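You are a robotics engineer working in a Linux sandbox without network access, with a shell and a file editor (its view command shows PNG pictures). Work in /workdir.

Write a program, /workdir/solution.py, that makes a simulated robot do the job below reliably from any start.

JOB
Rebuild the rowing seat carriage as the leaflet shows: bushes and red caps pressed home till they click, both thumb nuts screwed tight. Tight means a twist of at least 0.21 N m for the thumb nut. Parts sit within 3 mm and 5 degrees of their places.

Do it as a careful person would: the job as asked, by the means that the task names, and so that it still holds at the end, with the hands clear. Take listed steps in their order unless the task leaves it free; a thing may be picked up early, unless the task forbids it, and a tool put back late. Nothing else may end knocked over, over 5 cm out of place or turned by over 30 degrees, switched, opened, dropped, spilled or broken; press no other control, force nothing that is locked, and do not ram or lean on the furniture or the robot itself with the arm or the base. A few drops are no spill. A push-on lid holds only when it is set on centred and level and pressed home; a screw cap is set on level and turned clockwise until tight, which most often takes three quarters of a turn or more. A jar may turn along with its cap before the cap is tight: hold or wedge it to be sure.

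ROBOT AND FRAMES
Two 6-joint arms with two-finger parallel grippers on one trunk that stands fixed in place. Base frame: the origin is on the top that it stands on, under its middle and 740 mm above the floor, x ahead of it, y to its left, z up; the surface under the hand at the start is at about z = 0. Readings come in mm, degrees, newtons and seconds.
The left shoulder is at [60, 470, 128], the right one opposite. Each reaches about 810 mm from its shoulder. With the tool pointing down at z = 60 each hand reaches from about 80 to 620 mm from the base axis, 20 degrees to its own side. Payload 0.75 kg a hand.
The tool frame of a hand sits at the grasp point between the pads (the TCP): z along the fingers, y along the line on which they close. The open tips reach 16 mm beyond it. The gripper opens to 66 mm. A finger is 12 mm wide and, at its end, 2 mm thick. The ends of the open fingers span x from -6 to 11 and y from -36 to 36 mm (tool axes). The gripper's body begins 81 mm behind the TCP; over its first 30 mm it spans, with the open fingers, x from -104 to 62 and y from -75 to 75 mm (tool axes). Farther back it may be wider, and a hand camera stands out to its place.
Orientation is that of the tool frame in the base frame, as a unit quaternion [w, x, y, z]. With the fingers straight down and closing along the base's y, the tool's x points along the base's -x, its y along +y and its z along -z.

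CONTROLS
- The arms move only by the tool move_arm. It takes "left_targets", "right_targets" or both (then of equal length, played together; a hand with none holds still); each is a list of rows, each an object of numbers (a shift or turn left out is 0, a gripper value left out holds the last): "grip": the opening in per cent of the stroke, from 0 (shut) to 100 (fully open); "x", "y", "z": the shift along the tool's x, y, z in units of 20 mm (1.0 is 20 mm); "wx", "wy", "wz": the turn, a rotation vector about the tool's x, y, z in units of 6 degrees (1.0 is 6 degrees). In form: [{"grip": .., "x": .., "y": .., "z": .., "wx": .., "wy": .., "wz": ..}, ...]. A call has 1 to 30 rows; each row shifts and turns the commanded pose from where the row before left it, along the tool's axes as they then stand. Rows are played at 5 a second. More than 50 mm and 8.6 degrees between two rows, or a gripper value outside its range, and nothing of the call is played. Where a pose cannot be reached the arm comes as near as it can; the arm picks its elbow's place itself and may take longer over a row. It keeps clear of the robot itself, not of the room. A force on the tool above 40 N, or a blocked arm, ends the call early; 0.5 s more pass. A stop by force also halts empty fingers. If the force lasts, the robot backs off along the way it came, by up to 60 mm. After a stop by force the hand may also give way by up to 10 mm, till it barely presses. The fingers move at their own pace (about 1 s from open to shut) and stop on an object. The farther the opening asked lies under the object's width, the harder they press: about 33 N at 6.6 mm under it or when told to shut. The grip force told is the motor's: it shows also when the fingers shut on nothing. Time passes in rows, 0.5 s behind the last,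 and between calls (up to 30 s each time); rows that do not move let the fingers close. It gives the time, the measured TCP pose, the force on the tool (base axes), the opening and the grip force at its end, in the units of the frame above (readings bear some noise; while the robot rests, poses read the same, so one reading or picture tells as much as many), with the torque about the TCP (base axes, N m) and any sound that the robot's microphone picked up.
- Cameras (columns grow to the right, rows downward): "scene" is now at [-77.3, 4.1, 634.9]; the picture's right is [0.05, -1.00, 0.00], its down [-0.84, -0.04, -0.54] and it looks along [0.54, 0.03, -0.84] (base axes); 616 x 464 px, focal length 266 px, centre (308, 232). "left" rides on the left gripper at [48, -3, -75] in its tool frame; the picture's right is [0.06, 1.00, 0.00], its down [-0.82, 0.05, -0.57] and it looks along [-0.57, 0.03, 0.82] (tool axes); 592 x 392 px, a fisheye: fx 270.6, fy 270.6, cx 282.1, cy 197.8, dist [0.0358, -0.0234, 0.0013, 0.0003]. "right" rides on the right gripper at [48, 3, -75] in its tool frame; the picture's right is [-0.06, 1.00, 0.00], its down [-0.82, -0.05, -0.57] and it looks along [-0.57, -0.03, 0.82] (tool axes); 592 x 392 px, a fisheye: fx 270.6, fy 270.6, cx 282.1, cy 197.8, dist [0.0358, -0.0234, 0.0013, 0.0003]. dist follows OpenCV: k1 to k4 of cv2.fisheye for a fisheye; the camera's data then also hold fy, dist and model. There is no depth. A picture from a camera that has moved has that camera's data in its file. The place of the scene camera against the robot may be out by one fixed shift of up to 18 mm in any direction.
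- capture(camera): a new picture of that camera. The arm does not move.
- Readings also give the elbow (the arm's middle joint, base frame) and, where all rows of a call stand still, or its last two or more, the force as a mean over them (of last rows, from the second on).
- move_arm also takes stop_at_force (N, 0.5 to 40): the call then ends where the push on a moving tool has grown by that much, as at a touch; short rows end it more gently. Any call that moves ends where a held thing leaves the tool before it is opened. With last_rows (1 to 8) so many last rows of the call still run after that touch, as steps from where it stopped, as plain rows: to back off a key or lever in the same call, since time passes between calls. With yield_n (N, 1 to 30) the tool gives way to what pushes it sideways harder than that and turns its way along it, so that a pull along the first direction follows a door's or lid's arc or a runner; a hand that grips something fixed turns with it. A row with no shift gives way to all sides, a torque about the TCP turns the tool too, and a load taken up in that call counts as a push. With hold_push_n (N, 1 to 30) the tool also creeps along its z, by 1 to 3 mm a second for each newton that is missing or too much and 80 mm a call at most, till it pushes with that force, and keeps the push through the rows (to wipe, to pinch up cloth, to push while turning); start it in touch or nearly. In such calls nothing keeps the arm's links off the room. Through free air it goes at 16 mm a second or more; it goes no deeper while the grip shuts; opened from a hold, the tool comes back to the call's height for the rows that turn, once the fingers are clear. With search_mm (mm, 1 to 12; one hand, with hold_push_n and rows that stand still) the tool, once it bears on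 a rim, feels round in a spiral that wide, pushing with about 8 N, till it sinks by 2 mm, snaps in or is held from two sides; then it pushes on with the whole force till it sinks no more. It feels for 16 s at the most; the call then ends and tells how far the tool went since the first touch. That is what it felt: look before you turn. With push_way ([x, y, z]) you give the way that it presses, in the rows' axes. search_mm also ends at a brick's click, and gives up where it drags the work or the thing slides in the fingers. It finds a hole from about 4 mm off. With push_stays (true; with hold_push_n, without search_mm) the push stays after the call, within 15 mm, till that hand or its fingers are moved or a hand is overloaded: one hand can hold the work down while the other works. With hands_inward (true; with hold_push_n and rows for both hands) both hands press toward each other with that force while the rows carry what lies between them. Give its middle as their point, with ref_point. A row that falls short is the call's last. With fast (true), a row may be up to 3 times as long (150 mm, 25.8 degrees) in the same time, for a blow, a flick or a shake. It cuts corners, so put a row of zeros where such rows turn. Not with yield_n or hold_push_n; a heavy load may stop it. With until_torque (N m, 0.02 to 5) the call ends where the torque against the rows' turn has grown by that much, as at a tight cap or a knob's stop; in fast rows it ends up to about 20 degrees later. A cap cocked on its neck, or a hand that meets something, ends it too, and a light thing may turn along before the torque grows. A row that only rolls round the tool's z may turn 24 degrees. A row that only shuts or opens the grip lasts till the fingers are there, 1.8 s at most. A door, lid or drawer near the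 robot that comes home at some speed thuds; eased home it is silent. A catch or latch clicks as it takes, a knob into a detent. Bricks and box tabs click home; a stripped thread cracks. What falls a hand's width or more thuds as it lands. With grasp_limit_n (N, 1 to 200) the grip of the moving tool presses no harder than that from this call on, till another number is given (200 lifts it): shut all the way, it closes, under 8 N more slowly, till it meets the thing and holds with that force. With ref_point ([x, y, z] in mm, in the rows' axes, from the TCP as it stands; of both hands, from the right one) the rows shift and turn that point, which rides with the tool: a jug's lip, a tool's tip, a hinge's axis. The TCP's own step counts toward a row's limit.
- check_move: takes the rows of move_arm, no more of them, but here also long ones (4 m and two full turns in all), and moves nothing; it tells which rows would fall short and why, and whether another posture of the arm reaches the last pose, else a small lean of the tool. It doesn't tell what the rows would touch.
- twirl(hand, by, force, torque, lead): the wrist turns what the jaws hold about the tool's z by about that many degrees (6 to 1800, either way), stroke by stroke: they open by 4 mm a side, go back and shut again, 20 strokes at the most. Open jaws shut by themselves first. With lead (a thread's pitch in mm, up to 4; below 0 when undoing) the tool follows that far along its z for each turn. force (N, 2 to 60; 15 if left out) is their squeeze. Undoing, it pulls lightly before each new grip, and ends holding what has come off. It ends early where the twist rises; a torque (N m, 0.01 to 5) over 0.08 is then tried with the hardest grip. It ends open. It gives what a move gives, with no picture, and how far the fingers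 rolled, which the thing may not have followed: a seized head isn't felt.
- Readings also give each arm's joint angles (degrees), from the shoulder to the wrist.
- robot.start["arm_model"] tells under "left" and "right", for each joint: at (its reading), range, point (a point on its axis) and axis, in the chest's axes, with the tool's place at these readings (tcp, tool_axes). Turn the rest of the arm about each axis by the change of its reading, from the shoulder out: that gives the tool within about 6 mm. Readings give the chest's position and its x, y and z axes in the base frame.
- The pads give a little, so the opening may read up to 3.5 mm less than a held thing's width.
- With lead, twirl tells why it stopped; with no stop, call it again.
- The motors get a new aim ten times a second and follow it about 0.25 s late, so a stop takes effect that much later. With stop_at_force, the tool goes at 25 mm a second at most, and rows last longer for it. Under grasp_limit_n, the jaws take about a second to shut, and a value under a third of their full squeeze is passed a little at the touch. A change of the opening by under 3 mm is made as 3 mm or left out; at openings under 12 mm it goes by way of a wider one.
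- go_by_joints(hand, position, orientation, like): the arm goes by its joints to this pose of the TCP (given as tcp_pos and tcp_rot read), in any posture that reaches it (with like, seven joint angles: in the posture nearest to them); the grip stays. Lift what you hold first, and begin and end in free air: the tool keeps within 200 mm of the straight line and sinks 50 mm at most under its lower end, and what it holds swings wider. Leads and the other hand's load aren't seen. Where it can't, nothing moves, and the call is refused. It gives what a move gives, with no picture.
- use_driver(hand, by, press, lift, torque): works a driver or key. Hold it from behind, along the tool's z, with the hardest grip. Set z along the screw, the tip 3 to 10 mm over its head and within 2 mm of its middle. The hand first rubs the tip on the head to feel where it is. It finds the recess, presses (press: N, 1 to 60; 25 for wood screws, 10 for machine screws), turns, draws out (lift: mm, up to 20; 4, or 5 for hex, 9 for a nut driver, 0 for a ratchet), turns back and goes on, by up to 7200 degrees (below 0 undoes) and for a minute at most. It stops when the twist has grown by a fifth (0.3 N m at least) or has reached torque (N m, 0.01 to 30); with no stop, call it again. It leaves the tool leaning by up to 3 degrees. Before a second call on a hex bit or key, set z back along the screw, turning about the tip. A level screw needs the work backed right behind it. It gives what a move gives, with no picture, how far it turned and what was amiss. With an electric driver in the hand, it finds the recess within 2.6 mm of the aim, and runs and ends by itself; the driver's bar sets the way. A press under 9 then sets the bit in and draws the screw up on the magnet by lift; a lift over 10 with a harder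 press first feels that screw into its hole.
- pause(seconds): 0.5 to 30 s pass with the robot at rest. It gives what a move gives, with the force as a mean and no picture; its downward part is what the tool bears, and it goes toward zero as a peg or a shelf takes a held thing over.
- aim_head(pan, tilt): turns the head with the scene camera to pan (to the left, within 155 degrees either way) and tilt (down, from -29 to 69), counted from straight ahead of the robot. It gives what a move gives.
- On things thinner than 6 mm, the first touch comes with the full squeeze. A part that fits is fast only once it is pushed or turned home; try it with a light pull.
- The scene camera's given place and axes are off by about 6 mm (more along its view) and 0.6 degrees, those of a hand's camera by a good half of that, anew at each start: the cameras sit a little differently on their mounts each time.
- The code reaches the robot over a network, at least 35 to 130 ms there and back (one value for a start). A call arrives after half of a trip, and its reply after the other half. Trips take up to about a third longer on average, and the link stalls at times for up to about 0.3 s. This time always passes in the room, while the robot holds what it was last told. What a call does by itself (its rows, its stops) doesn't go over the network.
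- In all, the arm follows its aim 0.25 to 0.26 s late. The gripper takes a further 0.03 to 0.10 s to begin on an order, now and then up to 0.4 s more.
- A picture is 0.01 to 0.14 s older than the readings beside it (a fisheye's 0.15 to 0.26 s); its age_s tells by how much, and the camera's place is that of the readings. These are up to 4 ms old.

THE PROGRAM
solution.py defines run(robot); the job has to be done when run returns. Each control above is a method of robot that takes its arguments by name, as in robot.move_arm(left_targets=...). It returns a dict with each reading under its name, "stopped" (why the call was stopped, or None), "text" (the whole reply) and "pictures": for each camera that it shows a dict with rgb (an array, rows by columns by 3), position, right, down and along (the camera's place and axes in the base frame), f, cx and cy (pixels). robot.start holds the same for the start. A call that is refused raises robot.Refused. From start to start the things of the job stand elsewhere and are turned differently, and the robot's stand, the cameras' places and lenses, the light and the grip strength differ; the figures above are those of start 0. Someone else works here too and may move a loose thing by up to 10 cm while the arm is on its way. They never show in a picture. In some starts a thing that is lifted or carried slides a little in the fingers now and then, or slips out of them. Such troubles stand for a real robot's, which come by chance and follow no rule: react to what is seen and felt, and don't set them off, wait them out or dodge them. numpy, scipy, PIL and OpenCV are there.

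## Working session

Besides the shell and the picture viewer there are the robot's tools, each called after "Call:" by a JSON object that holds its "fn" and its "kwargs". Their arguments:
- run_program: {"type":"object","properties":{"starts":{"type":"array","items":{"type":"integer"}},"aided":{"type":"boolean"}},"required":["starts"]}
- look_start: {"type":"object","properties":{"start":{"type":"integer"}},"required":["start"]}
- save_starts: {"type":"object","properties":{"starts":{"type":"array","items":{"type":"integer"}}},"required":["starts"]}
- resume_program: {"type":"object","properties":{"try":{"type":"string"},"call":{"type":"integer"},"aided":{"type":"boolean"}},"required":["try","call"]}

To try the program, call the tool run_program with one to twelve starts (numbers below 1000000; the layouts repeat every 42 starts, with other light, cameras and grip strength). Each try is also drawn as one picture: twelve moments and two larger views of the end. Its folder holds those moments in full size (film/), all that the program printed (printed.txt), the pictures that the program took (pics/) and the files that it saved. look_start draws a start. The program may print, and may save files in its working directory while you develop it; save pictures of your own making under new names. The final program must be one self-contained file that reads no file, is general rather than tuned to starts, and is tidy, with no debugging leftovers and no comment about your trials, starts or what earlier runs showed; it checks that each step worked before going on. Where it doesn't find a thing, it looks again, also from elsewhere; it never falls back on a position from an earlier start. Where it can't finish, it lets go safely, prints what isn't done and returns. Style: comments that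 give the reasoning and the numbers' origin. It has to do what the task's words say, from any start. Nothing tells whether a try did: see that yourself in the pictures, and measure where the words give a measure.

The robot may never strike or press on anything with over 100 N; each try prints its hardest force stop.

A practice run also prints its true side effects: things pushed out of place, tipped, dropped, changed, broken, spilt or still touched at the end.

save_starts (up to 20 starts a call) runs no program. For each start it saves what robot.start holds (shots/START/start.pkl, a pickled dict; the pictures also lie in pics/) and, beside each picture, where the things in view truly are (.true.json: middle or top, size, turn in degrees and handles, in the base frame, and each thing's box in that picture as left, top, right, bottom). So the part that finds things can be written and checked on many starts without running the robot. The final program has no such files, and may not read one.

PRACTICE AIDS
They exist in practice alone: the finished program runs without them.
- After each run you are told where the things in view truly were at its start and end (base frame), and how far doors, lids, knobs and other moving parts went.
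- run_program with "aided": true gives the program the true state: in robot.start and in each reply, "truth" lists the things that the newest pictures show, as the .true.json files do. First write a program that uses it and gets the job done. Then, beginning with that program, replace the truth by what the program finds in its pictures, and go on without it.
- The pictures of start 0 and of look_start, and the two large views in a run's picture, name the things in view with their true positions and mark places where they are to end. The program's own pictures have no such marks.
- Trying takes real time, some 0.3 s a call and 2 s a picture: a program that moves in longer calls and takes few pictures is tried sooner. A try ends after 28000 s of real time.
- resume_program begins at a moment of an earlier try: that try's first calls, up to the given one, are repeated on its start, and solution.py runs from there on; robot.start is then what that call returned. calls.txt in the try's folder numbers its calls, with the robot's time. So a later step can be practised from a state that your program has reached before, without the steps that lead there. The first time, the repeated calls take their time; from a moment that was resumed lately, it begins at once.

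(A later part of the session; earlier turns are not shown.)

```bash
cd /workdir; sed -n 1,275p src/70_job.py
```

```text
# ------------------------------------------------------------------ fetching parts

class Bench:
    """Both hands and what they know of the table: finds a part and gets it into the right hand."""

    def __init__(self, robot):
        self.robot, self.belief = robot, Belief()
        self.room = Room(self.belief)
        self.left, self.right = self.hands = [Hand(robot, hand, self.room) for hand in ("left", "right")]
        self.failed = []        # the places where going for the wanted part has come to nothing

    def scene_pose(self, stated, state):
        return nudge(stated, state[self.belief.at["scene"]])

    def scene(self):
        return View(self.robot.capture(camera="scene")["pictures"]["scene"])

    def survey(self):
        """Find the frame and the parts, and learn the errors of both arms."""
        belief = self.belief
        for hand in self.hands:
            hand.find_fingers(self.robot.start["pictures"][hand.hand])
            hand.jump(hand.home)
        for pan, tilt in ((0, 60), (-15, 52), (15, 66)):
            self.robot.aim_head(pan=pan, tilt=tilt)
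            view = self.scene()
            rough = spot_frame(view)
            if rough is not None:
                break
        else:
            raise Trouble("the frame is not in sight")
        belief.mean[belief.at["frame"]] = rough

        def place_of(state):
            return invert(self.scene_pose(view.pose, state)) @ belief.frame(state)

        start = search_edges(view, DECK_EDGES, place_of, belief.mean, belief.cov, greyness(view), (4, 3, 2))
        fit = fit_edges(view, lambda _: DECK_EDGES, place_of, belief.mean, belief.cov, (3, 2, 1.5), to_wood, start)
        say("scene frame", fit.share, fit.state[:9])  #DEV
        belief.mean, belief.cov = fit.state, fit.cov
        self.study(view)
        for hand in self.hands:
            hand.get_bearings()
            hand.rest()
        self.study(view)

    def study(self, scene):
        """List the parts and map the table anew from a picture of the scene camera."""
        room, view = self.room, scene.without([])
        view.pose = self.scene_pose(scene.pose, self.belief.mean)
        room.clear()
        if not room.lid and not self.holder(PLATE):
            off_tray = (abs(carry(invert(self.belief.frame()), GROUND)[..., :2]) > TRAY_HALF).any(-1)
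            place = spot_plate(view, off_tray & (length(GROUND - self.right.chain.shoulder) < 720))
            room.loose += [] if place is None else [Part(PLATE, place)]
        room.notice(view)
        room.carve(view)
        say("loose", *[f"{p.kind.name} {p.middle[:2].round()} {off_upright(p.axis):.0f} {p.score:.2f};" for p in room.loose if p.score > .5])  #DEV

    def overview(self):
        for hand in self.hands:
            hand.rest()
        self.study(self.scene())

    def holder(self, kind):
        return next((hand for hand in self.hands if hand.load is not None and hand.load.kind is kind), None)

    def use(self, hand):
        """Only one arm is over the table at a time."""
        (self.left if hand is self.right else self.right).rest()
        return hand

    def take_note(self, view):
        self.room.notice(view, 320)
        self.room.carve(view, 330)
        say("   sees", *[f"{p.kind.name} {p.middle} {off_upright(p.axis):.0f} {p.score:.2f};" for p in self.room.loose if p.close or p.kind in self.room.upset])  #DEV

    def look_round(self, point, aside=0.0):
        """Look down on a place with the nearer hand, or with the right one wherever that reaches."""
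        hand = self.right if length(point[:2] - self.right.chain.shoulder[:2]) < 600 else self.left
        view = self.use(hand).look_down(point * [1, 1, 0], 175, aside)
        # What seemed to be clutter from afar may turn out to be open table with the part on it.
        self.room.carve(view, 330)
        self.take_note(view)

    def search(self, kind):
        """Ever wider looks for a part that is missing; yields after each."""
        self.overview()
        yield True
        self.room.upset.add(kind)
        self.failed.clear()
        self.overview()
        yield True
        middle = self.belief.frame()[:3, 3]
        spots = [spot for spot in GROUND[15::35, 20::35].reshape(-1, 3) if self.room.on_table(spot)]
        for point, aside in [(middle, 70), (middle, -70), *sorted(zip(spots, repeat(0)), key=lambda item: length(item[0] - middle))]:
            self.look_round(point, aside)
            yield True
        self.failed.clear()

    def failures(self, part):
        return sum(length(part.middle - place) < 20 for place in self.failed)

    def candidate(self, kind):
        """The part of this kind that is easiest to take, the hand for it, and the grasp's yaw and tilt; or None."""
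        best = 80, None
        for hand, part in product((self.right, self.left), self.room.loose):
            if part.kind is kind and not (part.close and self.room.clutter[cells_of(part.middle)]):
                # The left hand has to pass the part on, a poor match may be no part at all,
                # and one that has fallen on the frame is in the way.
                doubt = 25 * self.failures(part) + (0 if part.sure else 30 * ramp(part.score, 0.7, 0.4))
                in_the_way = part.middle[2] > DECK and part.score > 0.75
                extra = 3 * (hand is self.left) + doubt - 8 * part.close - 20 * in_the_way
                cost, *grasp = hand.best_grasp(part, best[0] - extra)
                if grasp[0] is not None:
                    best = cost + extra, (part, hand, *grasp)
        if best[1]: say("candidate", kind.name, best[0], best[1][1].hand, best[1][0].middle, best[1][0].axis, best[1][0].score, *best[1][2:])  #DEV
        return best[1]

    def measure(self, view, part):
        """Refine the pose of a part that lies loose. Gives the share of its edges that fit."""
        kind = part.kind
        spread = [4, 4, 2, 6, 6, 10] if part.lies else [4, 4, 2, 0.3, 0.3, 10 if kind.flutes else 0]
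        place, share = fit_part(view, view.pose, part, spread)
        if kind in self.room.upset and not (kind.reversible or part.ends_known):
            other = fit_part(view, view.pose, Part(kind, part.end_for_end()), spread)
            hint = 0.5 * (hub_shown(view, other[0]) - hub_shown(view, place)) if kind is NUT else 0
            say("   other end", share, other[1], hint)  #DEV
            place, share = other if other[1] + hint > share + 0.04 else (place, share)
            part.ends_known = share > 0.62
        say("   near", share, step_to(place, part.place))  #DEV
        if share > 0.45:
            part.place = place
        return share

    def go_for(self, part, hand, yaw, tilt):
        """One step toward a round part: a look from near, or a look from nearer still and the grasp.

        False if the step has shown nothing that is worth going on with.
        """
        kind, axis = part.kind, part.axis
        self.use(hand)
        if not part.close:
            self.take_note(hand.look_from(hand.above(part, hand.grasp(part, yaw, min(tilt, 24)), 85 - kind.height)))
            return any(other.close and other.kind is kind and length(other.middle - part.middle) < 30
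                       for other in self.room.loose)
        share = self.measure(hand.look_from(hand.above(part, hand.grasp(part, yaw, tilt), 22), kind.opening), part)
        if part.axis @ axis < 0.7:
            return True
        # A part that may lie any way is matched more easily by chance. In poor light the edges may
        # never be clear; the part's colour has then placed it well enough.
        if share < (0.62 if part.lies else 0.45) and not (self.failures(part) > 1 and part.score > 0.75):
            part.close = False
            return False
        if part.lies:
            yaw += wrap(2 * (heading(part.axis) - yaw)) / 2
        hand.take(part, hand.grasp(part, yaw, tilt))
        self.room.loose.remove(part)
        hand.withdraw(25)
        return True

    def pick(self, kind):
        """Take a round part of this kind with either hand."""
        search = self.search(kind)
        for _ in range(80):
            choice, worthwhile = self.candidate(kind), False
            if choice is None:
                if next(search, False):
                    continue
                break
            try:
                worthwhile = self.go_for(*choice)
            finally:
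                if not worthwhile:
                    self.failed.append(choice[0].middle)
                    if self.failures(choice[0]) > 1:
                        self.room.upset.add(kind)
            if self.holder(kind):
                return
        raise Trouble(f"no {kind.name} is found within reach")

    def pick_plate(self):
        """Find out which side the plate's flange is on and how it leans, and take it by the flange."""
        hand = self.use(self.right)
        for aside in (0, 60, -60, 120):
            part = next((part for part in self.room.loose if part.kind is PLATE), None)
            if part is not None:
                view = hand.look_down(part.middle, 190, aside)
                part.place, share = max((fit_part(view, view.pose, Part(PLATE, part.place @ pose(axes=turn(Z * yaw))),
                                                  [8, 8, 8, 6, 6, 4], reaches=(12, 8, 5, 3, 2)) for yaw in (0, 180)),
                                        key=lambda fit: fit[1])
                say("   plate", share, part.middle, part.axis * 57.3, heading(part.place[:3, 0]))  #DEV
                if share > 0.72:
                    break
            self.overview()
        else:
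            raise Trouble("the side plate is not found")
        part.close = True
        self.take_note(view)
        cost, *grasp = hand.best_grasp(part)
        say("candidate plate", cost, *grasp)  #DEV
        if grasp[0] is None:
            raise Trouble("the side plate is out of reach")
        view = hand.look_from(hand.above(part, hand.grasp(part, *grasp), 25), PLATE.opening)
        place, share = fit_part(view, view.pose, part, [3, 3, 3, 2, 2, 1])
        say("   near", share, step_to(place, part.place))  #DEV
        if share < 0.6:
            raise Trouble("the side plate is no longer where it was")
        part.place = place
        hand.take(part, hand.grasp(part, *grasp))
        self.room.loose.remove(part)
        hand.withdraw(50)

    def hand_over(self, hand):
        """Put the held part down where the right hand can best take it."""
        spots = GROUND[::5, ::5].reshape(-1, 3)
        spots = spots[(length(spots - self.right.chain.shoulder) < 570) & (length(spots - hand.chain.shoulder) < 700)]
        spots = spots[self.room.on_table(spots)]
        # A gripper that is tilted far needs more room.
        askew = abs(hand.skew(hand.load.kind, hand.load.axis)) > 20
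        room = self.room.clearance(spots[:, None] + (60 if askew else 15) * spokes(8) + 5 * Z).min(1)
        way = length(spots - hand.tool()[:3, 3]) + length(spots - self.belief.frame()[:3, 3])
        points, best, wanted = gripper_points(round(hand.width + 11)), (80, None), 1.2
        for index in np.argsort(way + 20 * (40 - room))[:60]:
            tools = {yaw: hand.setting_down(spots[index], yaw) for yaw in range(0, 360, 30)}
            costs = sorted((hand.awkwardness(tool, points) + (40 - room[index]) / 8, yaw) for yaw, tool in tools.items())
            for cost, yaw in costs:
                part = hand.as_left(tools[yaw])
                more, *grasp = self.right.best_grasp(part, best[0] - cost)
                if grasp[0] is not None:
                    best, wanted = (cost + more, (spots[index], yaw)), 7 if part.lies else 1.2
                if not part.lies:
                    break
            if best[0] < wanted:
                break
        if best[1] is None:
            raise Trouble("no free place to put a part down")
        say("hand over", *best)  #DEV
        hand.put_down(*best[1])

    def fetch(self, kind):
        """Get a part of this kind into the right hand, held from straight above."""
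        for _ in range(8):
            if not self.holder(kind):
                self.pick_plate() if kind is PLATE else self.pick(kind)
            hand = self.use(self.holder(kind))
            hand.look()
            if kind is PLATE or (hand is self.right and off_upright(-hand.load.axis) < 8):
                return
            self.hand_over(hand)
        raise Trouble(f"could not get a good hold of a {kind.name}")


# ------------------------------------------------------------------ the job

# seat is the height of a part's underside when it is home; until it is pressed or screwed it stands higher by 'proud'.
Step = namedtuple("Step", "kind pin seat proud")
STEPS = [Step(kind, pin, seat, proud) for kind, pins, seat, proud in (
    (RING, AXLES, DECK, 0), (SEAT_ROLLER, AXLES, 36, 0), (BUSH, AXLES, 74, 10), (GUIDE_ROLLER, THIN_PINS, DECK, 0),
    (SLEEVE, THIN_PINS, 50, 0), (PLATE, [ALL_PINS], 90.5, 0), (NUT, AXLES, 94.5, 6.5), (CAP, THIN_PINS, 94.5, 6)) for pin in pins]


class Job(Bench):
    """The leaflet's steps, each done with the right hand, which alone reaches all four pins."""

    PRESS = 38.0        # just under the force at which the robot ends a move
    TWIST = 0.38        # 0.21 N m are asked for; the wrist's friction adds 0.06 to the reading, and its noise 0.04
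    THREAD = 1700.0     # the degrees from the start of a nut's thread to its seat

    def on_pin(self, step, height, yaw=0.0):
        return self.belief.frame() @ pose([step.pin.x, step.pin.y, height], turn(Z * yaw))

    def holding_at(self, step, height, yaw):
```

```bash
cd /workdir; sed -n 275,560p src/70_job.py
```

```text
    def holding_at(self, step, height, yaw):
        """The tool pose in which the held part is on its pin at this height."""
        return self.on_pin(step, height, yaw) @ invert(self.right.load.place)

    def tips_at(self, step, height, yaw):
        """The tool pose in which the fingertips straddle a pin at this height."""
        return self.on_pin(step, height, yaw) @ pose([PAD_X, 0, TIP], leaning(0))

    def best_yaw(self, step, tool_at, opening, tried=()):
        """The turn about a pin at which the gripper has room and its camera sees the frame.

        tool_at(yaw) is the lowest pose; tried lists the headings from which it has not worked.
        """
        hand, points = self.right, gripper_points(round(opening))
        inward = heading(self.belief.frame()[:3, 3] - self.on_pin(step, 0)[:3, 3])

        def cost(yaw):
            tool = tool_at(yaw)
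            facing = heading(-tool[:3, 0])
            again = sum(abs(wrap(facing - other)) < 40 for other in tried)
            # A nut needs enough roll ahead of it to take its thread before it is first let go.
            wound = max(hand.chain.angles(tool)[5] + 30, 0) / 50 if step.kind is NUT and hand.load else 0
            return (hand.awkwardness(tool, points, step.pin, (0, 25, step.pin.top - step.seat + 20))
                    + abs(wrap(facing - inward)) / 150 + 2 * again + wound)

        return min(range(0, 360, 15), key=cost)

    def aim(self, step):
        """Bring the held part to just above its pin. Gives its turn about the pin."""
        hand, top = self.right, step.pin.top
        if step.kind is PLATE:
            # The plate hides what is under it, so the look is taken with it held off to one side.
            yaw, aside = 0, -80 * self.belief.frame()[:3, 0]
        else:
            yaw = self.best_yaw(step, lambda yaw: self.holding_at(step, step.seat, yaw), hand.width + 11, self.tried)
            aside = 0
        hand.travel(hand.nearest(shifted(self.holding_at(step, top + 22, yaw), aside)))
        self.tried.append(heading(-hand.tool()[:3, 0]))
        self.belief.loosen("frame", [0.5, 0.5, 0.3])
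        if not hand.see_frame(hand.look()):
            raise Trouble("the frame is not seen where it was")
        if step.kind is PLATE:
            hand.settle(self.holding_at(step, top + 18, yaw), 3)
            hand.look()
        hand.settle(hand.raised(self.holding_at(step, top, yaw), 7))
        return yaw

    def feel_for_pin(self, push):
        self.right.play([{}] * 3, hold_push_n=push, search_mm=4)
        say("   search", self.right.reading["stopped"], *[l for l in self.right.reading["text"].splitlines() if "first touch" in l or "heard" in l], invert(self.belief.frame())[:3] @ self.right.carried.place[:, 3])  #DEV
        self.right.check_load()

    def lower(self, step, yaw):
        """Lower the held part over its pin as far as it slides."""
        hand, plate = self.right, step.kind is PLATE
        bores = [[pin.x, pin.y, 0] for pin in AXLES + THIN_PINS] if plate else [[0, 0, 0]]
        for attempt in range(2 if plate else 4):
            if attempt:
                self.feel_for_pin(8)
            hand.reach(self.holding_at(step, step.seat + step.proud - 2, yaw), 4, force=10 if plate else 14)
            if plate:
                # If it rests on the ends of the pins it twists in the pads, which only the camera can tell.
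                hand.look()
            if carry(hand.carried.place, bores)[:, 2].max() < step.pin.smooth:
                return
        raise Trouble(f"the {step.kind.name} does not go over its pin")

    def push_on(self, step, yaw):
        """Push the held cap on. The arm gives by up to 25 mm under the full force, so the aim lies that much deeper."""
        hand = self.right
        hand.reach(self.holding_at(step, step.seat - 25, yaw), 27, self.PRESS)
        if not hand.clicked and hand.carried.place[2, 3] > step.seat + step.proud + 2:
            self.feel_for_pin(15)

    def start_thread(self, step, yaw):
        """Set the held nut on its axle, lean on it lightly, and turn it about its own axis to take the thread."""
        hand = self.right
        hand.reach(self.holding_at(step, step.seat, yaw), 2, force=5)
        height, path = hand.carried.place[2, 3] - 3, [hand.angles]
        by = min(200, 150 - hand.angles[5])
        for turned in np.linspace(0, by, int(abs(by) / 8) + 2):
            path.append(hand.spared(hand.solve(self.holding_at(step, height, yaw - turned)), path[-1], np.array([1.5, 2])))
        hand.follow(path[1:2])
        hand.follow(path[2:], until_torque=self.TWIST)
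        self.turned += hand.angles[5] - path[0][5]
        say("   thread", self.turned, hand.reading["stopped"], carry(invert(self.belief.frame()), hand.carried.place[:3, 3]))  #DEV
        # A nut that has taken its thread stands on the axle's middle. Any other would fall when it is let go.
        view, lid = hand.look(), self.room.lid.place
        plate, share = fit_part(view, view.pose, Part(PLATE, self.belief.frame() @ lid), [3, 3, 3, 0.7, 0.7, 0.7])
        x, y, z = carry(lid @ invert(plate), hand.carried.place[:3, 3])
        say("   on axle", share, np.array([x - step.pin.x, y - step.pin.y, z]))  #DEV
        if self.turned < 250 and np.hypot(x - step.pin.x, y - step.pin.y) > (3 if share > 0.55 else 5.5):
            hand.roll(-self.turned - 5, 12)
            raise Trouble("the thumb nut has not taken its thread")

    def tighten(self):
        """Turn on in small steps, as the wrist adds up to 0.3 N m a degree. True once the twist reads enough twice."""
        hand, firm = self.right, 0
        for _ in range(32):
            if firm < 2 and hand.angles[5] < 168:
                hand.roll(0 if firm else 0.8)
                firm = firm + 1 if hand.twist > self.TWIST else 0
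                say("   tighten", hand.angles[5], hand.twist)  #DEV
        return firm == 2

    def screw(self, step):
        """Screw down the nut that is between the fingers, stroke by stroke. True once it is tight."""
        hand = self.right
        for _ in range(9):
            # Going back by whole flutes, the pads meet the knob as they left it.
            hand.grip(NUT.opening - 2)
            hand.roll(-45 * ((hand.angles[5] + 168) // 45))
            facing = heading(-hand.tool()[:3, 0])
            hand.settle(pose(self.on_pin(step, step.seat + 14 + TIP)[:3, 3], leaning(facing)), 1)
            hand.grip(0)
            if not hand.holds(NUT):
                break
            # A stop takes 0.3 s, so the stroke that may reach the seat is a slow one.
            before = hand.angles[5]
            free = hand.roll(150 - before, 24 if self.turned < self.THREAD - 450 else 9, until_torque=0.2)
            tight = not free and self.tighten()
            self.turned += hand.angles[5] - before
            say("   stroke", self.turned, free, tight, hand.width, 100 * hand.reading["right_torque"][2], *[l for l in hand.reading["text"].splitlines() if "heard" in l])  #DEV
            if tight:
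                return True
        return False

    def put_on(self, step, yaw):
        """Bring the held part down on its pin, let it go, and note whether it was felt or heard to be home."""
        hand, kind = self.right, step.kind
        hand.clicked = False
        {NUT: self.start_thread, CAP: self.push_on}.get(kind, self.lower)(step, yaw)
        self.home = hand.clicked if step.proud else hand.carried.place[2, 3] < step.seat + 5
        hand.load = None
        self.mount(step)
        if kind is NUT:
            self.home = self.screw(step)
        hand.grip(kind.opening - 1)
        clear = max(step.pin.top, step.seat + kind.height) + (48 if kind is PLATE else 22)
        hand.withdraw(clear - carry(hand.tool(), TIP * Z)[2])

    def mount(self, step):
        self.mounted = Part(step.kind, pose([step.pin.x, step.pin.y, step.seat]))
        self.room.fitted.append(self.mounted)

    def unmount(self):
        self.room.fitted.remove(self.mounted)
        self.mounted = None

    def press(self, step):
        """Press a bush or a cap home with the fingertips. True if it clicked."""
        hand, top = self.right, step.seat + step.kind.height
        # On a bush the tips stand on the flange, either side of the axle's end.
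        opening = 17 if step.kind is BUSH else 6
        yaw = self.best_yaw(step, lambda yaw: self.tips_at(step, top, yaw), opening, ())
        hand.travel(hand.nearest(self.tips_at(step, top + step.proud + 22, yaw)), opening)
        hand.settle(hand.raised(self.tips_at(step, top + step.proud, yaw), 7))
        hand.clicked = False
        hand.reach(self.tips_at(step, top - 25, yaw), 26, self.PRESS)
        hand.withdraw(top + step.proud + 25 - carry(hand.tool(), TIP * Z)[2])
        return hand.clicked

    def inspect(self, step):
        """The part that is seen on a pin, or None. Looks from a second and third side if need be."""
        hand, kind, tried = self.right, step.kind, []
        spread = [1.5, 1.5, 4, 2, 2, 1] if kind is PLATE else [1, 1, 4, 0.3, 0.3, 10 if kind.flutes else 0]
        for look in range(3):
            if look or length(hand.tool()[:2, 3] - self.on_pin(step, 0)[:2, 3]) > 70:
                yaw = self.best_yaw(step, lambda yaw: self.tips_at(step, 125, yaw), STROKE, tried)
                view = hand.look_from(self.tips_at(step, 200 if kind is PLATE else 145, yaw))
            else:
                hand.grip(STROKE) if hand.width < kind.opening - 3 else None
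                view = hand.look()
            tried.append(heading(-hand.tool()[:3, 0]))
            place, share = max((fit_part(view, view.pose, Part(kind, self.on_pin(step, height)), spread)
                                for height in {step.seat, step.seat + (step.proud or 10)}), key=lambda fit: fit[1])
            say("   check", share, step_to(place, self.on_pin(step, step.seat)))  #DEV
            if share > 0.5:
                return Part(kind, place)
        return None

    def secure(self, step):
        """See that the part on a pin is down on its seat and, where it has to be, pressed or screwed fast."""
        kind = step.kind
        if kind is BUSH and not self.home:
            self.home = self.press(step)
        for attempt in range(4):
            part = self.inspect(step)
            if part is None and self.home:
                return
            if part is None:
                self.unmount()
                self.room.upset.add(kind)
                raise Trouble(f"the {kind.name} is not on its pin")
            # The eye judges a height to about 3 mm, so it overrules the hand only where it clearly differs.
            high = carry(part.place, kind.hull)[:, 2].max() - step.seat - kind.height
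            if (self.home and high < 7) or (not step.proud and high < 4):
                return
            if kind in (BUSH, CAP):
                # What is low and stays silent under a second full push has clicked before.
                self.home = self.press(step) or (high < 3 and attempt > 0)
            else:
                self.regrip(step, part)
        raise Trouble(f"the {kind.name} does not go home")

    def regrip(self, step, part):
        """Take a part again that has stuck on its pin or is not yet tight, and go on with it."""
        hand = self.right
        yaw = (hand.best_grasp(part)[1] if step.kind is PLATE else
               self.best_yaw(step, lambda yaw: hand.grasp(part, yaw, 0), step.kind.opening))
        tool = hand.grasp(part, yaw, 0)
        hand.travel(hand.nearest(hand.above(part, tool, max(25, step.pin.top + 20 - part.middle[2]))), step.kind.opening)
        hand.take(part, tool)
        self.unmount()
        self.put_on(step, heading((invert(self.belief.frame()) @ part.place)[:3, 0]) * (step.kind is not PLATE))

    def recover(self, step):
        """Get the hands clear after a mishap, and find out where things now are."""
        fell = None
        for hand in self.hands:
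            if hand.load is not None and not hand.holds(hand.load.kind):
                fell, hand.load = hand.carried, None
                self.room.upset.add(fell.kind)
            for _ in range(4):
                if hand.gap(hand.angles, hand.shape(hand.width)) < hand.MARGIN:
                    hand.withdraw(30)
        if fell and self.mounted is None and length(fell.middle[:2] - self.on_pin(step, 0)[:2, 3]) < 80:
            self.use(self.right)
            if self.inspect(step):
                self.mount(step)
        if self.mounted is not None or self.holder(PLATE):
            return
        if self.right.load is not None and self.tried:
            self.right.get_bearings()
            return
        self.overview()
        if fell:
            self.look_round(fell.middle)

    def do(self, step):
        self.mounted, self.home, self.tried, self.turned = None, False, [], 0.0
        self.failed, trouble = [], None
        for _ in range(10):
            try:
                if trouble:
                    self.recover(step)
                if self.mounted is None:
                    self.fetch(step.kind)
                    self.turned = 0.0
                    self.put_on(step, self.aim(step))
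                self.secure(step)
                return
            except (Trouble, self.robot.Refused) as error:
                trouble = error
                say("TROUBLE", error)  #DEV
        raise Trouble(trouble)

    def finish(self):
        """Put back what is still held, and take both hands away."""
        for hand in self.hands:
            with suppress(Trouble, self.robot.Refused):
                if hand.load is not None:
                    self.use(hand).put_back()
        for hand in self.hands:
            with suppress(Trouble, self.robot.Refused):
                if self.room.field is not None:
                    hand.rest()


def run(robot):
    robot = logged(robot)  #DEV
    job, done = Job(robot), 0
    try:
        job.survey()
        for step in STEPS:
            say("STEP", done, step.kind.name); checkpoint(job, done)  #DEV
            job.do(step)
            done += 1
            if step.kind is PLATE:
                # What lay under the plate is now in sight.
                job.overview()
    except (Trouble, robot.Refused) as trouble:
        print(f"Stopped: {trouble}. Not done: {', '.join(step.kind.name for step in STEPS[done:])}.")
    job.finish()
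```

```bash
cd /workdir; cat src/30_arm.py
```

```text
# ------------------------------------------------------------------ the gripper

STROKE = 66.0
TIP = 16.4      # the fingertips' reach beyond the TCP
PAD_X = 2.5     # the middle of a fingertip's width, along the tool's x

# Sections through a finger, measured in the hand cameras' pictures: z, the span in x,
# and how far its inner and outer face lie outside half the opening.
FINGER = np.array([[TIP, -2, 8, 0, 2.5], [-25, -17, 18, 4, 20], [-44, -25, 26, 6, 27],
                   [-58, -27, 25, 7, 28], [-81, -22, 22, 7, 28]])


def finger_corners(width, side):
    return np.array([[x, side * (width / 2 + y), z]
                     for z, *spans in FINGER for x in spans[:2] for y in spans[2:]])


@cache
def gripper_points(width):
    """Points on the fingers and the gripper's body, dense enough that no pin fits between them."""
    points = []
    for z in np.arange(TIP, -81, -7.5):
        x0, x1, inner, outer = (np.interp(-z, -FINGER[:, 0], FINGER[:, column]) for column in range(1, 5))
        points += [[x, side * (width / 2 + y), z] for side in (-1, 1)
                   for x in np.linspace(x0, x1, int((x1 - x0) / 13) + 2)
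                   for y in np.linspace(inner, outer, int((outer - inner) / 13) + 2)]
    # The rail, the two cameras and the wrist.
    for xs, ys, zs in (((-22, 0, 22), np.linspace(-75, 75, 7), (-81, -111)), ((38, 62), (-15, 15), (-68, -100)),
                       ((-104, -80, -55), (-35, 0, 35), (-92, -135)), ((-40, 40), (-40, 40), (-160, -220))):
        points += [[x, y, z] for x in xs for y in ys for z in zs]
    return np.array(points, float)


def leaning(yaw, tilt=0.0):
    """Tool axes for fingers that point down, tilted toward the heading yaw, and close across it."""
    return turn(Z * yaw) @ turn(Y * (180 - tilt))


def finger_edges(width):
    """The sharp edges of both fingers that stand out against the table in the hand's camera."""
    edges = []
    for side in (-1, 1):
        near, far, root, back, knuckle = (
            [x, side * (width / 2 + y), z] for x, y, z in
            [(7.69, -0.1, 16.44), (-1.94, -0.14, 16.44), (-24.95, 6.27, -46.7),
             (7.69, 2.32, 16.44), (14.81, 17.33, -18.8)])
        edges += [straight(near, far, -side * Y, 1.8), straight(far, root, -side * Y),
                  straight(back, knuckle, X + side * Y, 2.8)]
    return joined(edges)


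def nominal_mount(hand):
    """Pose of a hand's camera in the tool frame: the stated one, with its usual decimals."""
    side = 1 if hand == "right" else -1
    axes = np.array([[-0.0597 * side, 0.9982, -0.0002 * side], [-0.8168, -0.0489 * side, -0.5748],
                     [-0.5738, -0.0342 * side, 0.8183]]).T
    return pose([48, 2.9 * side, -74.7], Rotation.from_matrix(axes).as_matrix())


# ------------------------------------------------------------------ the arms

def read_pose(reading, hand):
    w, x, y, z = reading[hand + "_tcp_rot"]
    return pose(reading[hand + "_tcp_pos"], Rotation.from_quat([x, y, z, w]).as_matrix())


class Chain:
    """Kinematics of one arm, elbow up.

    Its angles: azimuth, the upper arm's lean from the vertical, elbow, forearm
    roll, wrist pitch, tool roll.
    """

    NEAR = 90.0     # the wrist keeps this far from the shoulder's upright axis, where the azimuth would flip

    def __init__(self, start, hand):
        model = {key: np.array(value, float) for key, value in start["arm_model"][hand].items()}
        real = model["range"][:, 1] > model["range"][:, 0]
        points, axes = model["point"][real] + start["chest position"], model["axis"][real]
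        tcp = model["tcp"] + start["chest position"]
        self.shoulder = points[1]
        self.upper, self.fore, self.hand = length(np.diff([*points[[1, 2, 4]], tcp], axis=0))
        angles = self.angles(pose(tcp, model["tool_axes"].T))
        across = turn(Z * angles[0]) @ Y
        own_axes = [Z, across, across, points[4] - points[2], across, tcp - points[4]]
        signs = np.sign((axes * own_axes).sum(1))
        ends = angles[:, None] + signs[:, None] * (model["range"][real] - model["at"][real, None])
        self.low, self.high = ends.min(1), ends.max(1)
        # Stay clear of the stretched elbow and the straight wrist, where small moves need large turns,
        # and leave the tool some roll for corrections.
        self.low[2], self.low[4] = 17, 12
        self.low[5], self.high[5] = -166, 166

    def links(self, angles):
        """The elbow's and the wrist's place, and the tool's axes."""
        forearm = turn(Z * angles[0]) @ turn(Y * (angles[1] + angles[2]))
        elbow = self.shoulder + self.upper * (forearm @ turn(-Y * angles[2]))[:, 2]
        return (elbow, elbow + self.fore * forearm[:, 2],
                forearm @ turn(Z * angles[3]) @ turn(Y * angles[4]) @ turn(Z * angles[5]))

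    def pose(self, angles):
        _, wrist, axes = self.links(angles)
        return pose(wrist + self.hand * axes[:, 2], axes)

    def angles(self, tool):
        """The angles for a pose; out of reach, the arm is stretched toward it."""
        wrist = tool[:3, 3] - self.hand * tool[:3, 2] - self.shoulder
        cosine = (wrist @ wrist - self.upper ** 2 - self.fore ** 2) / (2 * self.upper * self.fore)
        elbow = np.arccos(np.clip(cosine, -1, 1))
        lean = (np.arctan2(length(wrist[:2]), wrist[2])
                - np.arctan2(self.fore * np.sin(elbow), self.upper + self.fore * np.cos(elbow)))
        azimuth, lean, elbow = heading(wrist), np.degrees(lean), np.degrees(elbow)
        rest = (turn(Z * azimuth) @ turn(Y * (lean + elbow))).T @ tool[:3, :3]
        return np.array([azimuth, lean, elbow, heading(rest[:2, 2]), off_upright(rest[:, 2]),
                         heading([-rest[2, 0], rest[2, 1]])])

    def drawn_in(self, tool):
        """The level shift along the arm that brings a pose within reach."""
        wrist = tool[:3, 3] - self.hand * tool[:3, 2] - self.shoulder
        reach = (self.upper + self.fore) * np.cos(np.radians(self.low[2] / 2 + 1.5))
        out = length(wrist[:2])
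        return unit(wrist * [1, 1, 0]) * (np.clip(out, self.NEAR + 15, np.sqrt(max(reach ** 2 - wrist[2] ** 2, 4e4))) - out)

    def slack(self, angles):
        """The least distance of any joint from the end of its range, with 4 mm of the wrist's way as a degree."""
        out = np.sin(np.radians(np.cumsum(angles[1:3]))) @ [self.upper, self.fore]
        return min(*(angles - self.low), *(self.high - angles), (out - self.NEAR) / 4)

    def levers(self, angles):
        """The tool's level distance from the shoulder and the elbow, in 500 and 300 mm."""
        upper, fore, hand = np.sin(np.radians(np.cumsum(angles[[1, 2, 4]]))) * [self.upper, self.fore, self.hand]
        return np.array([(upper + fore + hand) / 500, (fore + hand) / 300])


class Belief:
    """One Gaussian belief about the frame's place and about the errors of arms and cameras."""

    # The spread of each quantity before anything is seen, from the robot's description.
    SHARED = {"frame": [30, 30, 8], "scene": [9, 9, 11, 0.6, 0.6, 0.6]}
    PER_ARM = {"joints": [1.5, 2, 2, 2.5, 2.5, 2.5], "base": [3, 3, 3, 0.2, 0.2, 0], "sag": [0.5, 0.5],
               "play": [0.1] * 6, "mount": [2.7, 2.1, 3.5, 0.3, 0.3, 0.3], "drift": [0.6] * 3 + [0.2] * 3}

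    def __init__(self):
        spreads = dict(self.SHARED)
        spreads.update({(hand, name): spread for hand in ("left", "right") for name, spread in self.PER_ARM.items()})
        ends = np.cumsum([len(spread) for spread in spreads.values()])
        self.at = {key: slice(end - len(spread), end) for (key, spread), end in zip(spreads.items(), ends)}
        self.spread = np.concatenate(list(spreads.values())).astype(float)
        self.mean, self.cov = np.zeros(ends[-1]), np.diag(self.spread ** 2)

    def forget(self, key, kept):
        """Let a quantity fade back toward its prior."""
        at = self.at[key]
        self.mean[at] *= kept
        self.cov[at] *= kept
        self.cov[:, at] *= kept
        self.cov[at, at] += np.diag((1 - kept ** 2) * self.spread[at] ** 2)

    def loosen(self, key, spread):
        self.cov[self.at[key], self.at[key]] += np.diag(np.square(spread))

    def frame(self, state=None):
        x, y, yaw = (self.mean if state is None else state)[self.at["frame"]]
        return pose([x, y, 0], turn(Z * yaw))


class Arm:
    """One arm: where its tool truly is, and how to bring it somewhere despite sag and friction."""

    # A joint comes to rest short of its command by about this much friction, and gravity
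    # adds this much at the shoulder and the elbow for each unit of Chain.levers.
    FRICTION = np.array([0.3, 0.72, 0.45, 0.16, 0.09, 0.25])
    SAG = np.array([1.3, 0.48])
    LEAST = np.array([0.04, 0.12, 0.04, 0.03, 0.03, 0.1])   # smaller moves of a joint are left out
    LEAN = 1.3          # how far the tool may lean so that a large joint need not move

    def __init__(self, robot, hand, belief):
        self.robot, self.hand, self.belief = robot, hand, belief
        self.chain, self.mount0 = Chain(robot.start, hand), nominal_mount(hand)
        self.stated_mount = invert(read_pose(robot.start, hand)) @ View(robot.start["pictures"][hand]).pose
        self.reading = robot.start
        self.clicked = False                    # whether a click was heard since this was last cleared
        self.angles = self.chain.angles(read_pose(robot.start, hand))
        self.command = read_pose(robot.start, hand)     # the commanded pose, which rows are relative to,
        self.sure = False                               # and whether it is known exactly
        self.way = np.zeros(6)                  # the way in which each joint moved last
        # Each joint's lag as (offset, friction), refined from where its moves end.
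        self.lag = np.c_[np.zeros(6), self.FRICTION]
        self.lag_cov = np.array([np.diag([0.15 ** 2, (0.3 * band) ** 2]) for band in self.FRICTION])
        self.bias = np.zeros((2, 6))            # what is left of the lag in the present posture, for either way
        self.barred = []                        # tool poses at which the robot would not go on
        self.load = None                        # the Part in the fingers, in the tool's axes

    @property
    def width(self):
        return self.reading[self.hand + "_width"]

    @property
    def twist(self):
        """The torque with which the tool turns its load clockwise."""
        return -read_pose(self.reading, self.hand)[:3, 2] @ self.reading[self.hand + "_torque"]

    @property
    def focus(self):
        """The point of the tool that has to be exact: the held part's underside, or else the fingertips."""
        return TIP * Z if self.load is None else self.load.place[:3, 3]

    def tool(self, angles=None, state=None):
        """The tool's true pose when the joints read these angles."""
        angles = self.angles if angles is None else angles
        state = self.belief.mean if state is None else state
        joints, base, sag, play, drift = (state[self.belief.at[self.hand, name]]
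                                          for name in ("joints", "base", "sag", "play", "drift"))
        true = angles + joints + play * self.way
        true[1:3] += sag * self.chain.levers(angles)
        foot = pose(self.chain.shoulder)
        return nudge(nudge(foot, base) @ invert(foot) @ self.chain.pose(true), drift)

    def mount(self, state=None):
        return nudge(self.mount0, (self.belief.mean if state is None else state)[self.belief.at[self.hand, "mount"]])

    def camera(self, state=None):
        return self.tool(state=state) @ self.mount(state)

    def solve(self, goal, rounds=4):
        """The joint readings at which the tool truly has this pose."""
        angles = self.chain.angles(goal)
        for _ in range(rounds):
            angles = self.chain.angles(goal @ invert(self.tool(angles)) @ self.chain.pose(angles))
        return angles

    def note(self, reading):
        angles = self.chain.angles(read_pose(reading, self.hand))
        change = angles - self.angles
        # What the model leaves unexplained changes over some 20 degrees of the large joints.
        self.belief.forget((self.hand, "drift"), 0.97 * np.exp(-length(change / [20, 20, 20, 40, 40, 90])))
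        self.reading, self.angles = reading, angles
        self.clicked |= bool(re.search(r"heard:.*(snap|click)", reading["text"]))

    def dragging(self, angles):
        """The way and strength of each joint's friction. The shoulder's grows with its load."""
        return self.way * [1, self.chain.levers(angles)[0], 1, 1, 1, 1]

    def trailing(self, angles):
        """How far the joints come to rest beyond their commands."""
        lag = np.where(self.way > 0, *self.bias) + self.lag[:, 0] - self.dragging(angles) * self.lag[:, 1]
        lag[1:3] += self.SAG * self.chain.levers(angles) * (1 if self.load is None else self.load.kind.burden)
        return lag

    def jump(self, angles):
        """Go by the joints, which also makes the commanded pose known."""
        self.way = np.where(abs(angles - self.angles) > 0.7, np.sign(angles - self.angles), 0)
        self.bias[:] = 0
        goal = self.chain.pose(angles - self.trailing(angles))
        x, y, z, w = Rotation.from_matrix(goal[:3, :3]).as_quat()
        try:
            self.note(self.robot.go_by_joints(hand=self.hand, position=goal[:3, 3].tolist(), orientation=[w, x, y, z],
                                              like=list(self.reading[self.hand + "_joint angles"])))
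            self.command, self.sure = goal, not self.reading["stopped"]
        except self.robot.Refused:
            say("   jump refused", angles)  #DEV
            self.sure = False

    def lose_command(self):
        """After a stop or a push of its own, the robot commands about what holds the arm where it is."""
        self.way, self.bias = np.zeros(6), np.zeros((2, 6))
        self.command, self.sure = self.chain.pose(self.angles - self.trailing(self.angles)), False

    def rows_to(self, goal):
        """Rows that take the command to this pose; a row may hold 50 mm and 8.6 degrees."""
        step = step_to(goal, self.command)
        count = int(max(length(step[:3]) / 49, length(step[3:]) / 8.4)) + 1
        rows = []
        for _ in range(count):
            own = (step.reshape(2, 3) / count) @ self.command[:3, :3] / [[20], [6]]
            rows.append(dict(zip(("x", "y", "z", "wx", "wy", "wz"), own.ravel().tolist())))
            self.command = nudge(self.command, step / count)
        return rows

    def play(self, rows, **options):
        """Send rows, 30 at a time; True if all were played."""
        for first in range(0, len(rows), 30):
            self.note(self.robot.move_arm(**{self.hand + "_targets": rows[first:first + 30]}, **options))
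            if "out of reach" in self.reading["text"]:
                self.lose_command()
                # A single row is the last of its call anyway.
                if len(rows) > 1:
                    self.barred.append(self.tool())
                    raise Trouble("the arm is in its own way")
            if self.reading["stopped"] or "hold_push_n" in options:
                self.lose_command()
            if self.reading["stopped"]:
                return False
        return True

    def follow(self, path, opening=None, **options):
        """Move the joints through these readings, one a row, and let them settle. True if nothing stopped them."""
        rows, line, at = [], [self.command], self.angles
        aim = self.chain.angles(self.command)
        for angles in path:
            moves = abs(angles - at) > self.LEAST
            self.way, at = np.where(moves, np.sign(angles - at), self.way), np.where(moves, angles, at)
            aim = np.where(moves, at - self.trailing(at), aim)
            rows += self.rows_to(self.chain.pose(aim))
            line += [nudge(line[-1], t * step_to(self.command, line[-1])) for t in np.linspace(0.2, 1, 5)]
        rows.append({})
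        if opening is not None:
            rows[0]["grip"] = float(np.clip(100 * opening / STROKE, 0, 100))
        way = self.way
        played = self.play(rows, **options)
        if not played and "row's line" in self.reading["stopped"]:
            # After a touch the command goes back along its line until the tool barely presses.
            self.way = way
            barely = self.chain.pose(self.angles - self.trailing(self.angles))
            self.command = min(line, key=lambda command: length(command[:3, 3] - barely[:3, 3]))
        return played

    def learn_lag(self, before, wanted):
        """Kalman update of each joint's lag from where it came to rest after a clear move through free air."""
        for joint in np.flatnonzero(((wanted - before) * self.way > 1) & (wanted[2] > 35)):
            effect = np.array([1, -self.dragging(wanted)[joint]])
            gain = self.lag_cov[joint] @ effect
            gain /= effect @ gain + (0.1 + 0.25 * self.FRICTION[joint]) ** 2
            self.lag[joint] += gain * np.clip(self.angles[joint] - wanted[joint], -0.5, 0.5)
            self.lag_cov[joint] += 0.02 ** 2 * np.diag([1, 0.2]) - np.outer(gain, effect @ self.lag_cov[joint])

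    def swing(self, stations, **options):
        """Move through joint readings, evenly in between, with a soft start and stop."""
        stations = np.array([self.angles, *stations])
        self.bias[:] = 0
        cost = [0.0]
        for a, b in zip(stations, stations[1:]):
            shift = length(np.diff([self.chain.pose(a + t * (b - a))[:3, 3] for t in (0, 0.5, 1)], axis=0)).sum()
            spin = length(step_to(self.chain.pose(b), self.chain.pose(a))[3:])
            cost.append(cost[-1] + max(shift / 40, spin / 7.5, abs(b - a).max() / 7.5, 1e-3))
        times = np.linspace(0, 1, int(cost[-1]) + 4)[1:]
        done = np.cumsum(np.minimum(np.minimum(np.arange(len(times)), np.arange(len(times))[::-1]) + 0.5, 2))
        path = np.array([np.interp(done / done[-1] * cost[-1], cost, joint) for joint in stations.T]).T
        played = self.follow(path, **options)
        if played and self.sure:
            self.learn_lag(path[-4:][0], path[-1])
        return played

    def spared(self, angles, last, leans):
        """Readings that put the focus where these do, but leave azimuth and elbow as they last were.

        The large joints stick and then slip by some millimetres; the wrist does not. It makes up for them
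        as long as that leans the tool by no more than the given degrees.
        """
        moves = slopes(lambda angles: self.chain.pose(angles) @ pose(self.focus), angles)
        kept, large, others = [0, 1, 2, 5], [0, 2], [1, 3, 4, 5]
        changes = np.eye(6)[:, large]
        changes[others] = -np.linalg.lstsq(moves[np.ix_(kept, others)], moves[np.ix_(kept, large)])[0]
        most = leans / np.maximum(length((moves[3:] @ changes).T), abs(changes).max(0) / 3)
        return angles + changes @ np.clip((last - angles)[large], -most, most)

    def slide(self, goal, pace=15.0, leans=(LEAN, LEAN), **options):
        """Move the tool straight to a true pose, at most pace mm a row. True if nothing stopped it."""
        here, path = self.tool(), [self.angles]
        step = step_to(goal, here)
        count = int(max(length(step[:3]) / pace, length(step[3:]) / 5)) + 2
        done = np.cumsum(np.r_[np.ones(count - 1), 0.4])
        for t in done / done[-1]:
            path.append(self.spared(self.solve(nudge(here, step * t)), path[-1], np.array(leans)))
        played = self.follow(path[1:], **options)
        if played:
            # What a large joint misses is mostly friction, and holds for that way alone. What the wrist
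            # misses is partly sag, and tells nothing when it may touch something.
            telling = np.array([self.way > 0, self.way < 0], float)
            telling[:, 3:] = np.maximum(telling[:, 3:], 0.4) * ("stop_at_force" not in options)
            moved = abs(path[-1] - path[0]) > self.LEAST
            self.bias += telling * moved * np.clip(0.7 * (self.angles - path[-1]), -1, 1)
        return played

    def roll(self, by, pace=24.0, **options):
        """Turn the last joint alone, by at most pace degrees a row. True if nothing stopped it."""
        count = int(abs(by) / pace) + 1
        self.command, self.way[5] = self.command @ pose(axes=turn(Z * by)), np.sign(by)
        return self.play([{"wz": by / count / 6}] * count, **options)

    def picture(self):
        """A view from this hand's camera, with the fingers marked as hiding the room."""
        view = View(self.robot.capture(camera=self.hand)["pictures"][self.hand])
        # The arm creeps on a little after a move; the picture tells the readings that go with it.
        self.angles = self.chain.angles(view.pose @ invert(self.stated_mount))
        view.pose = self.camera()
        for side in (-1, 1):
            corners = finger_corners(self.width, side)[:-4]
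            between = (corners[:, None] + corners[None]) / 2
            pixels = view.pixels(carry(invert(self.mount()), between.reshape(-1, 3)))
            # The fingers' roots and the gripper's body fill the picture's lower corners.
            view.cover(np.vstack([pixels, view.centre + [side * 300, 200], [pixels[pixels[:, 1].argmax(), 0], 400]]))
        return view

    def find_fingers(self, picture):
        """Learn how the camera sits on the hand from the fingers in its picture."""
        view, edges, belief = View(picture), finger_edges(self.width), self.belief

        def place_of(state):
            return invert(self.mount(state))

        dark = -np.log(view.rgb.mean(-1) + 25)
        start = search_edges(view, edges, place_of, belief.mean, belief.cov, dark, (5, 4, 3, 2))
        fit = fit_edges(view, lambda _: edges, place_of, belief.mean, belief.cov, (4, 3, 2, 1.5), to_lighter, start)
        if fit.share > 0.6:
            belief.mean, belief.cov = fit.state, fit.cov
        return fit.share > 0.6
```

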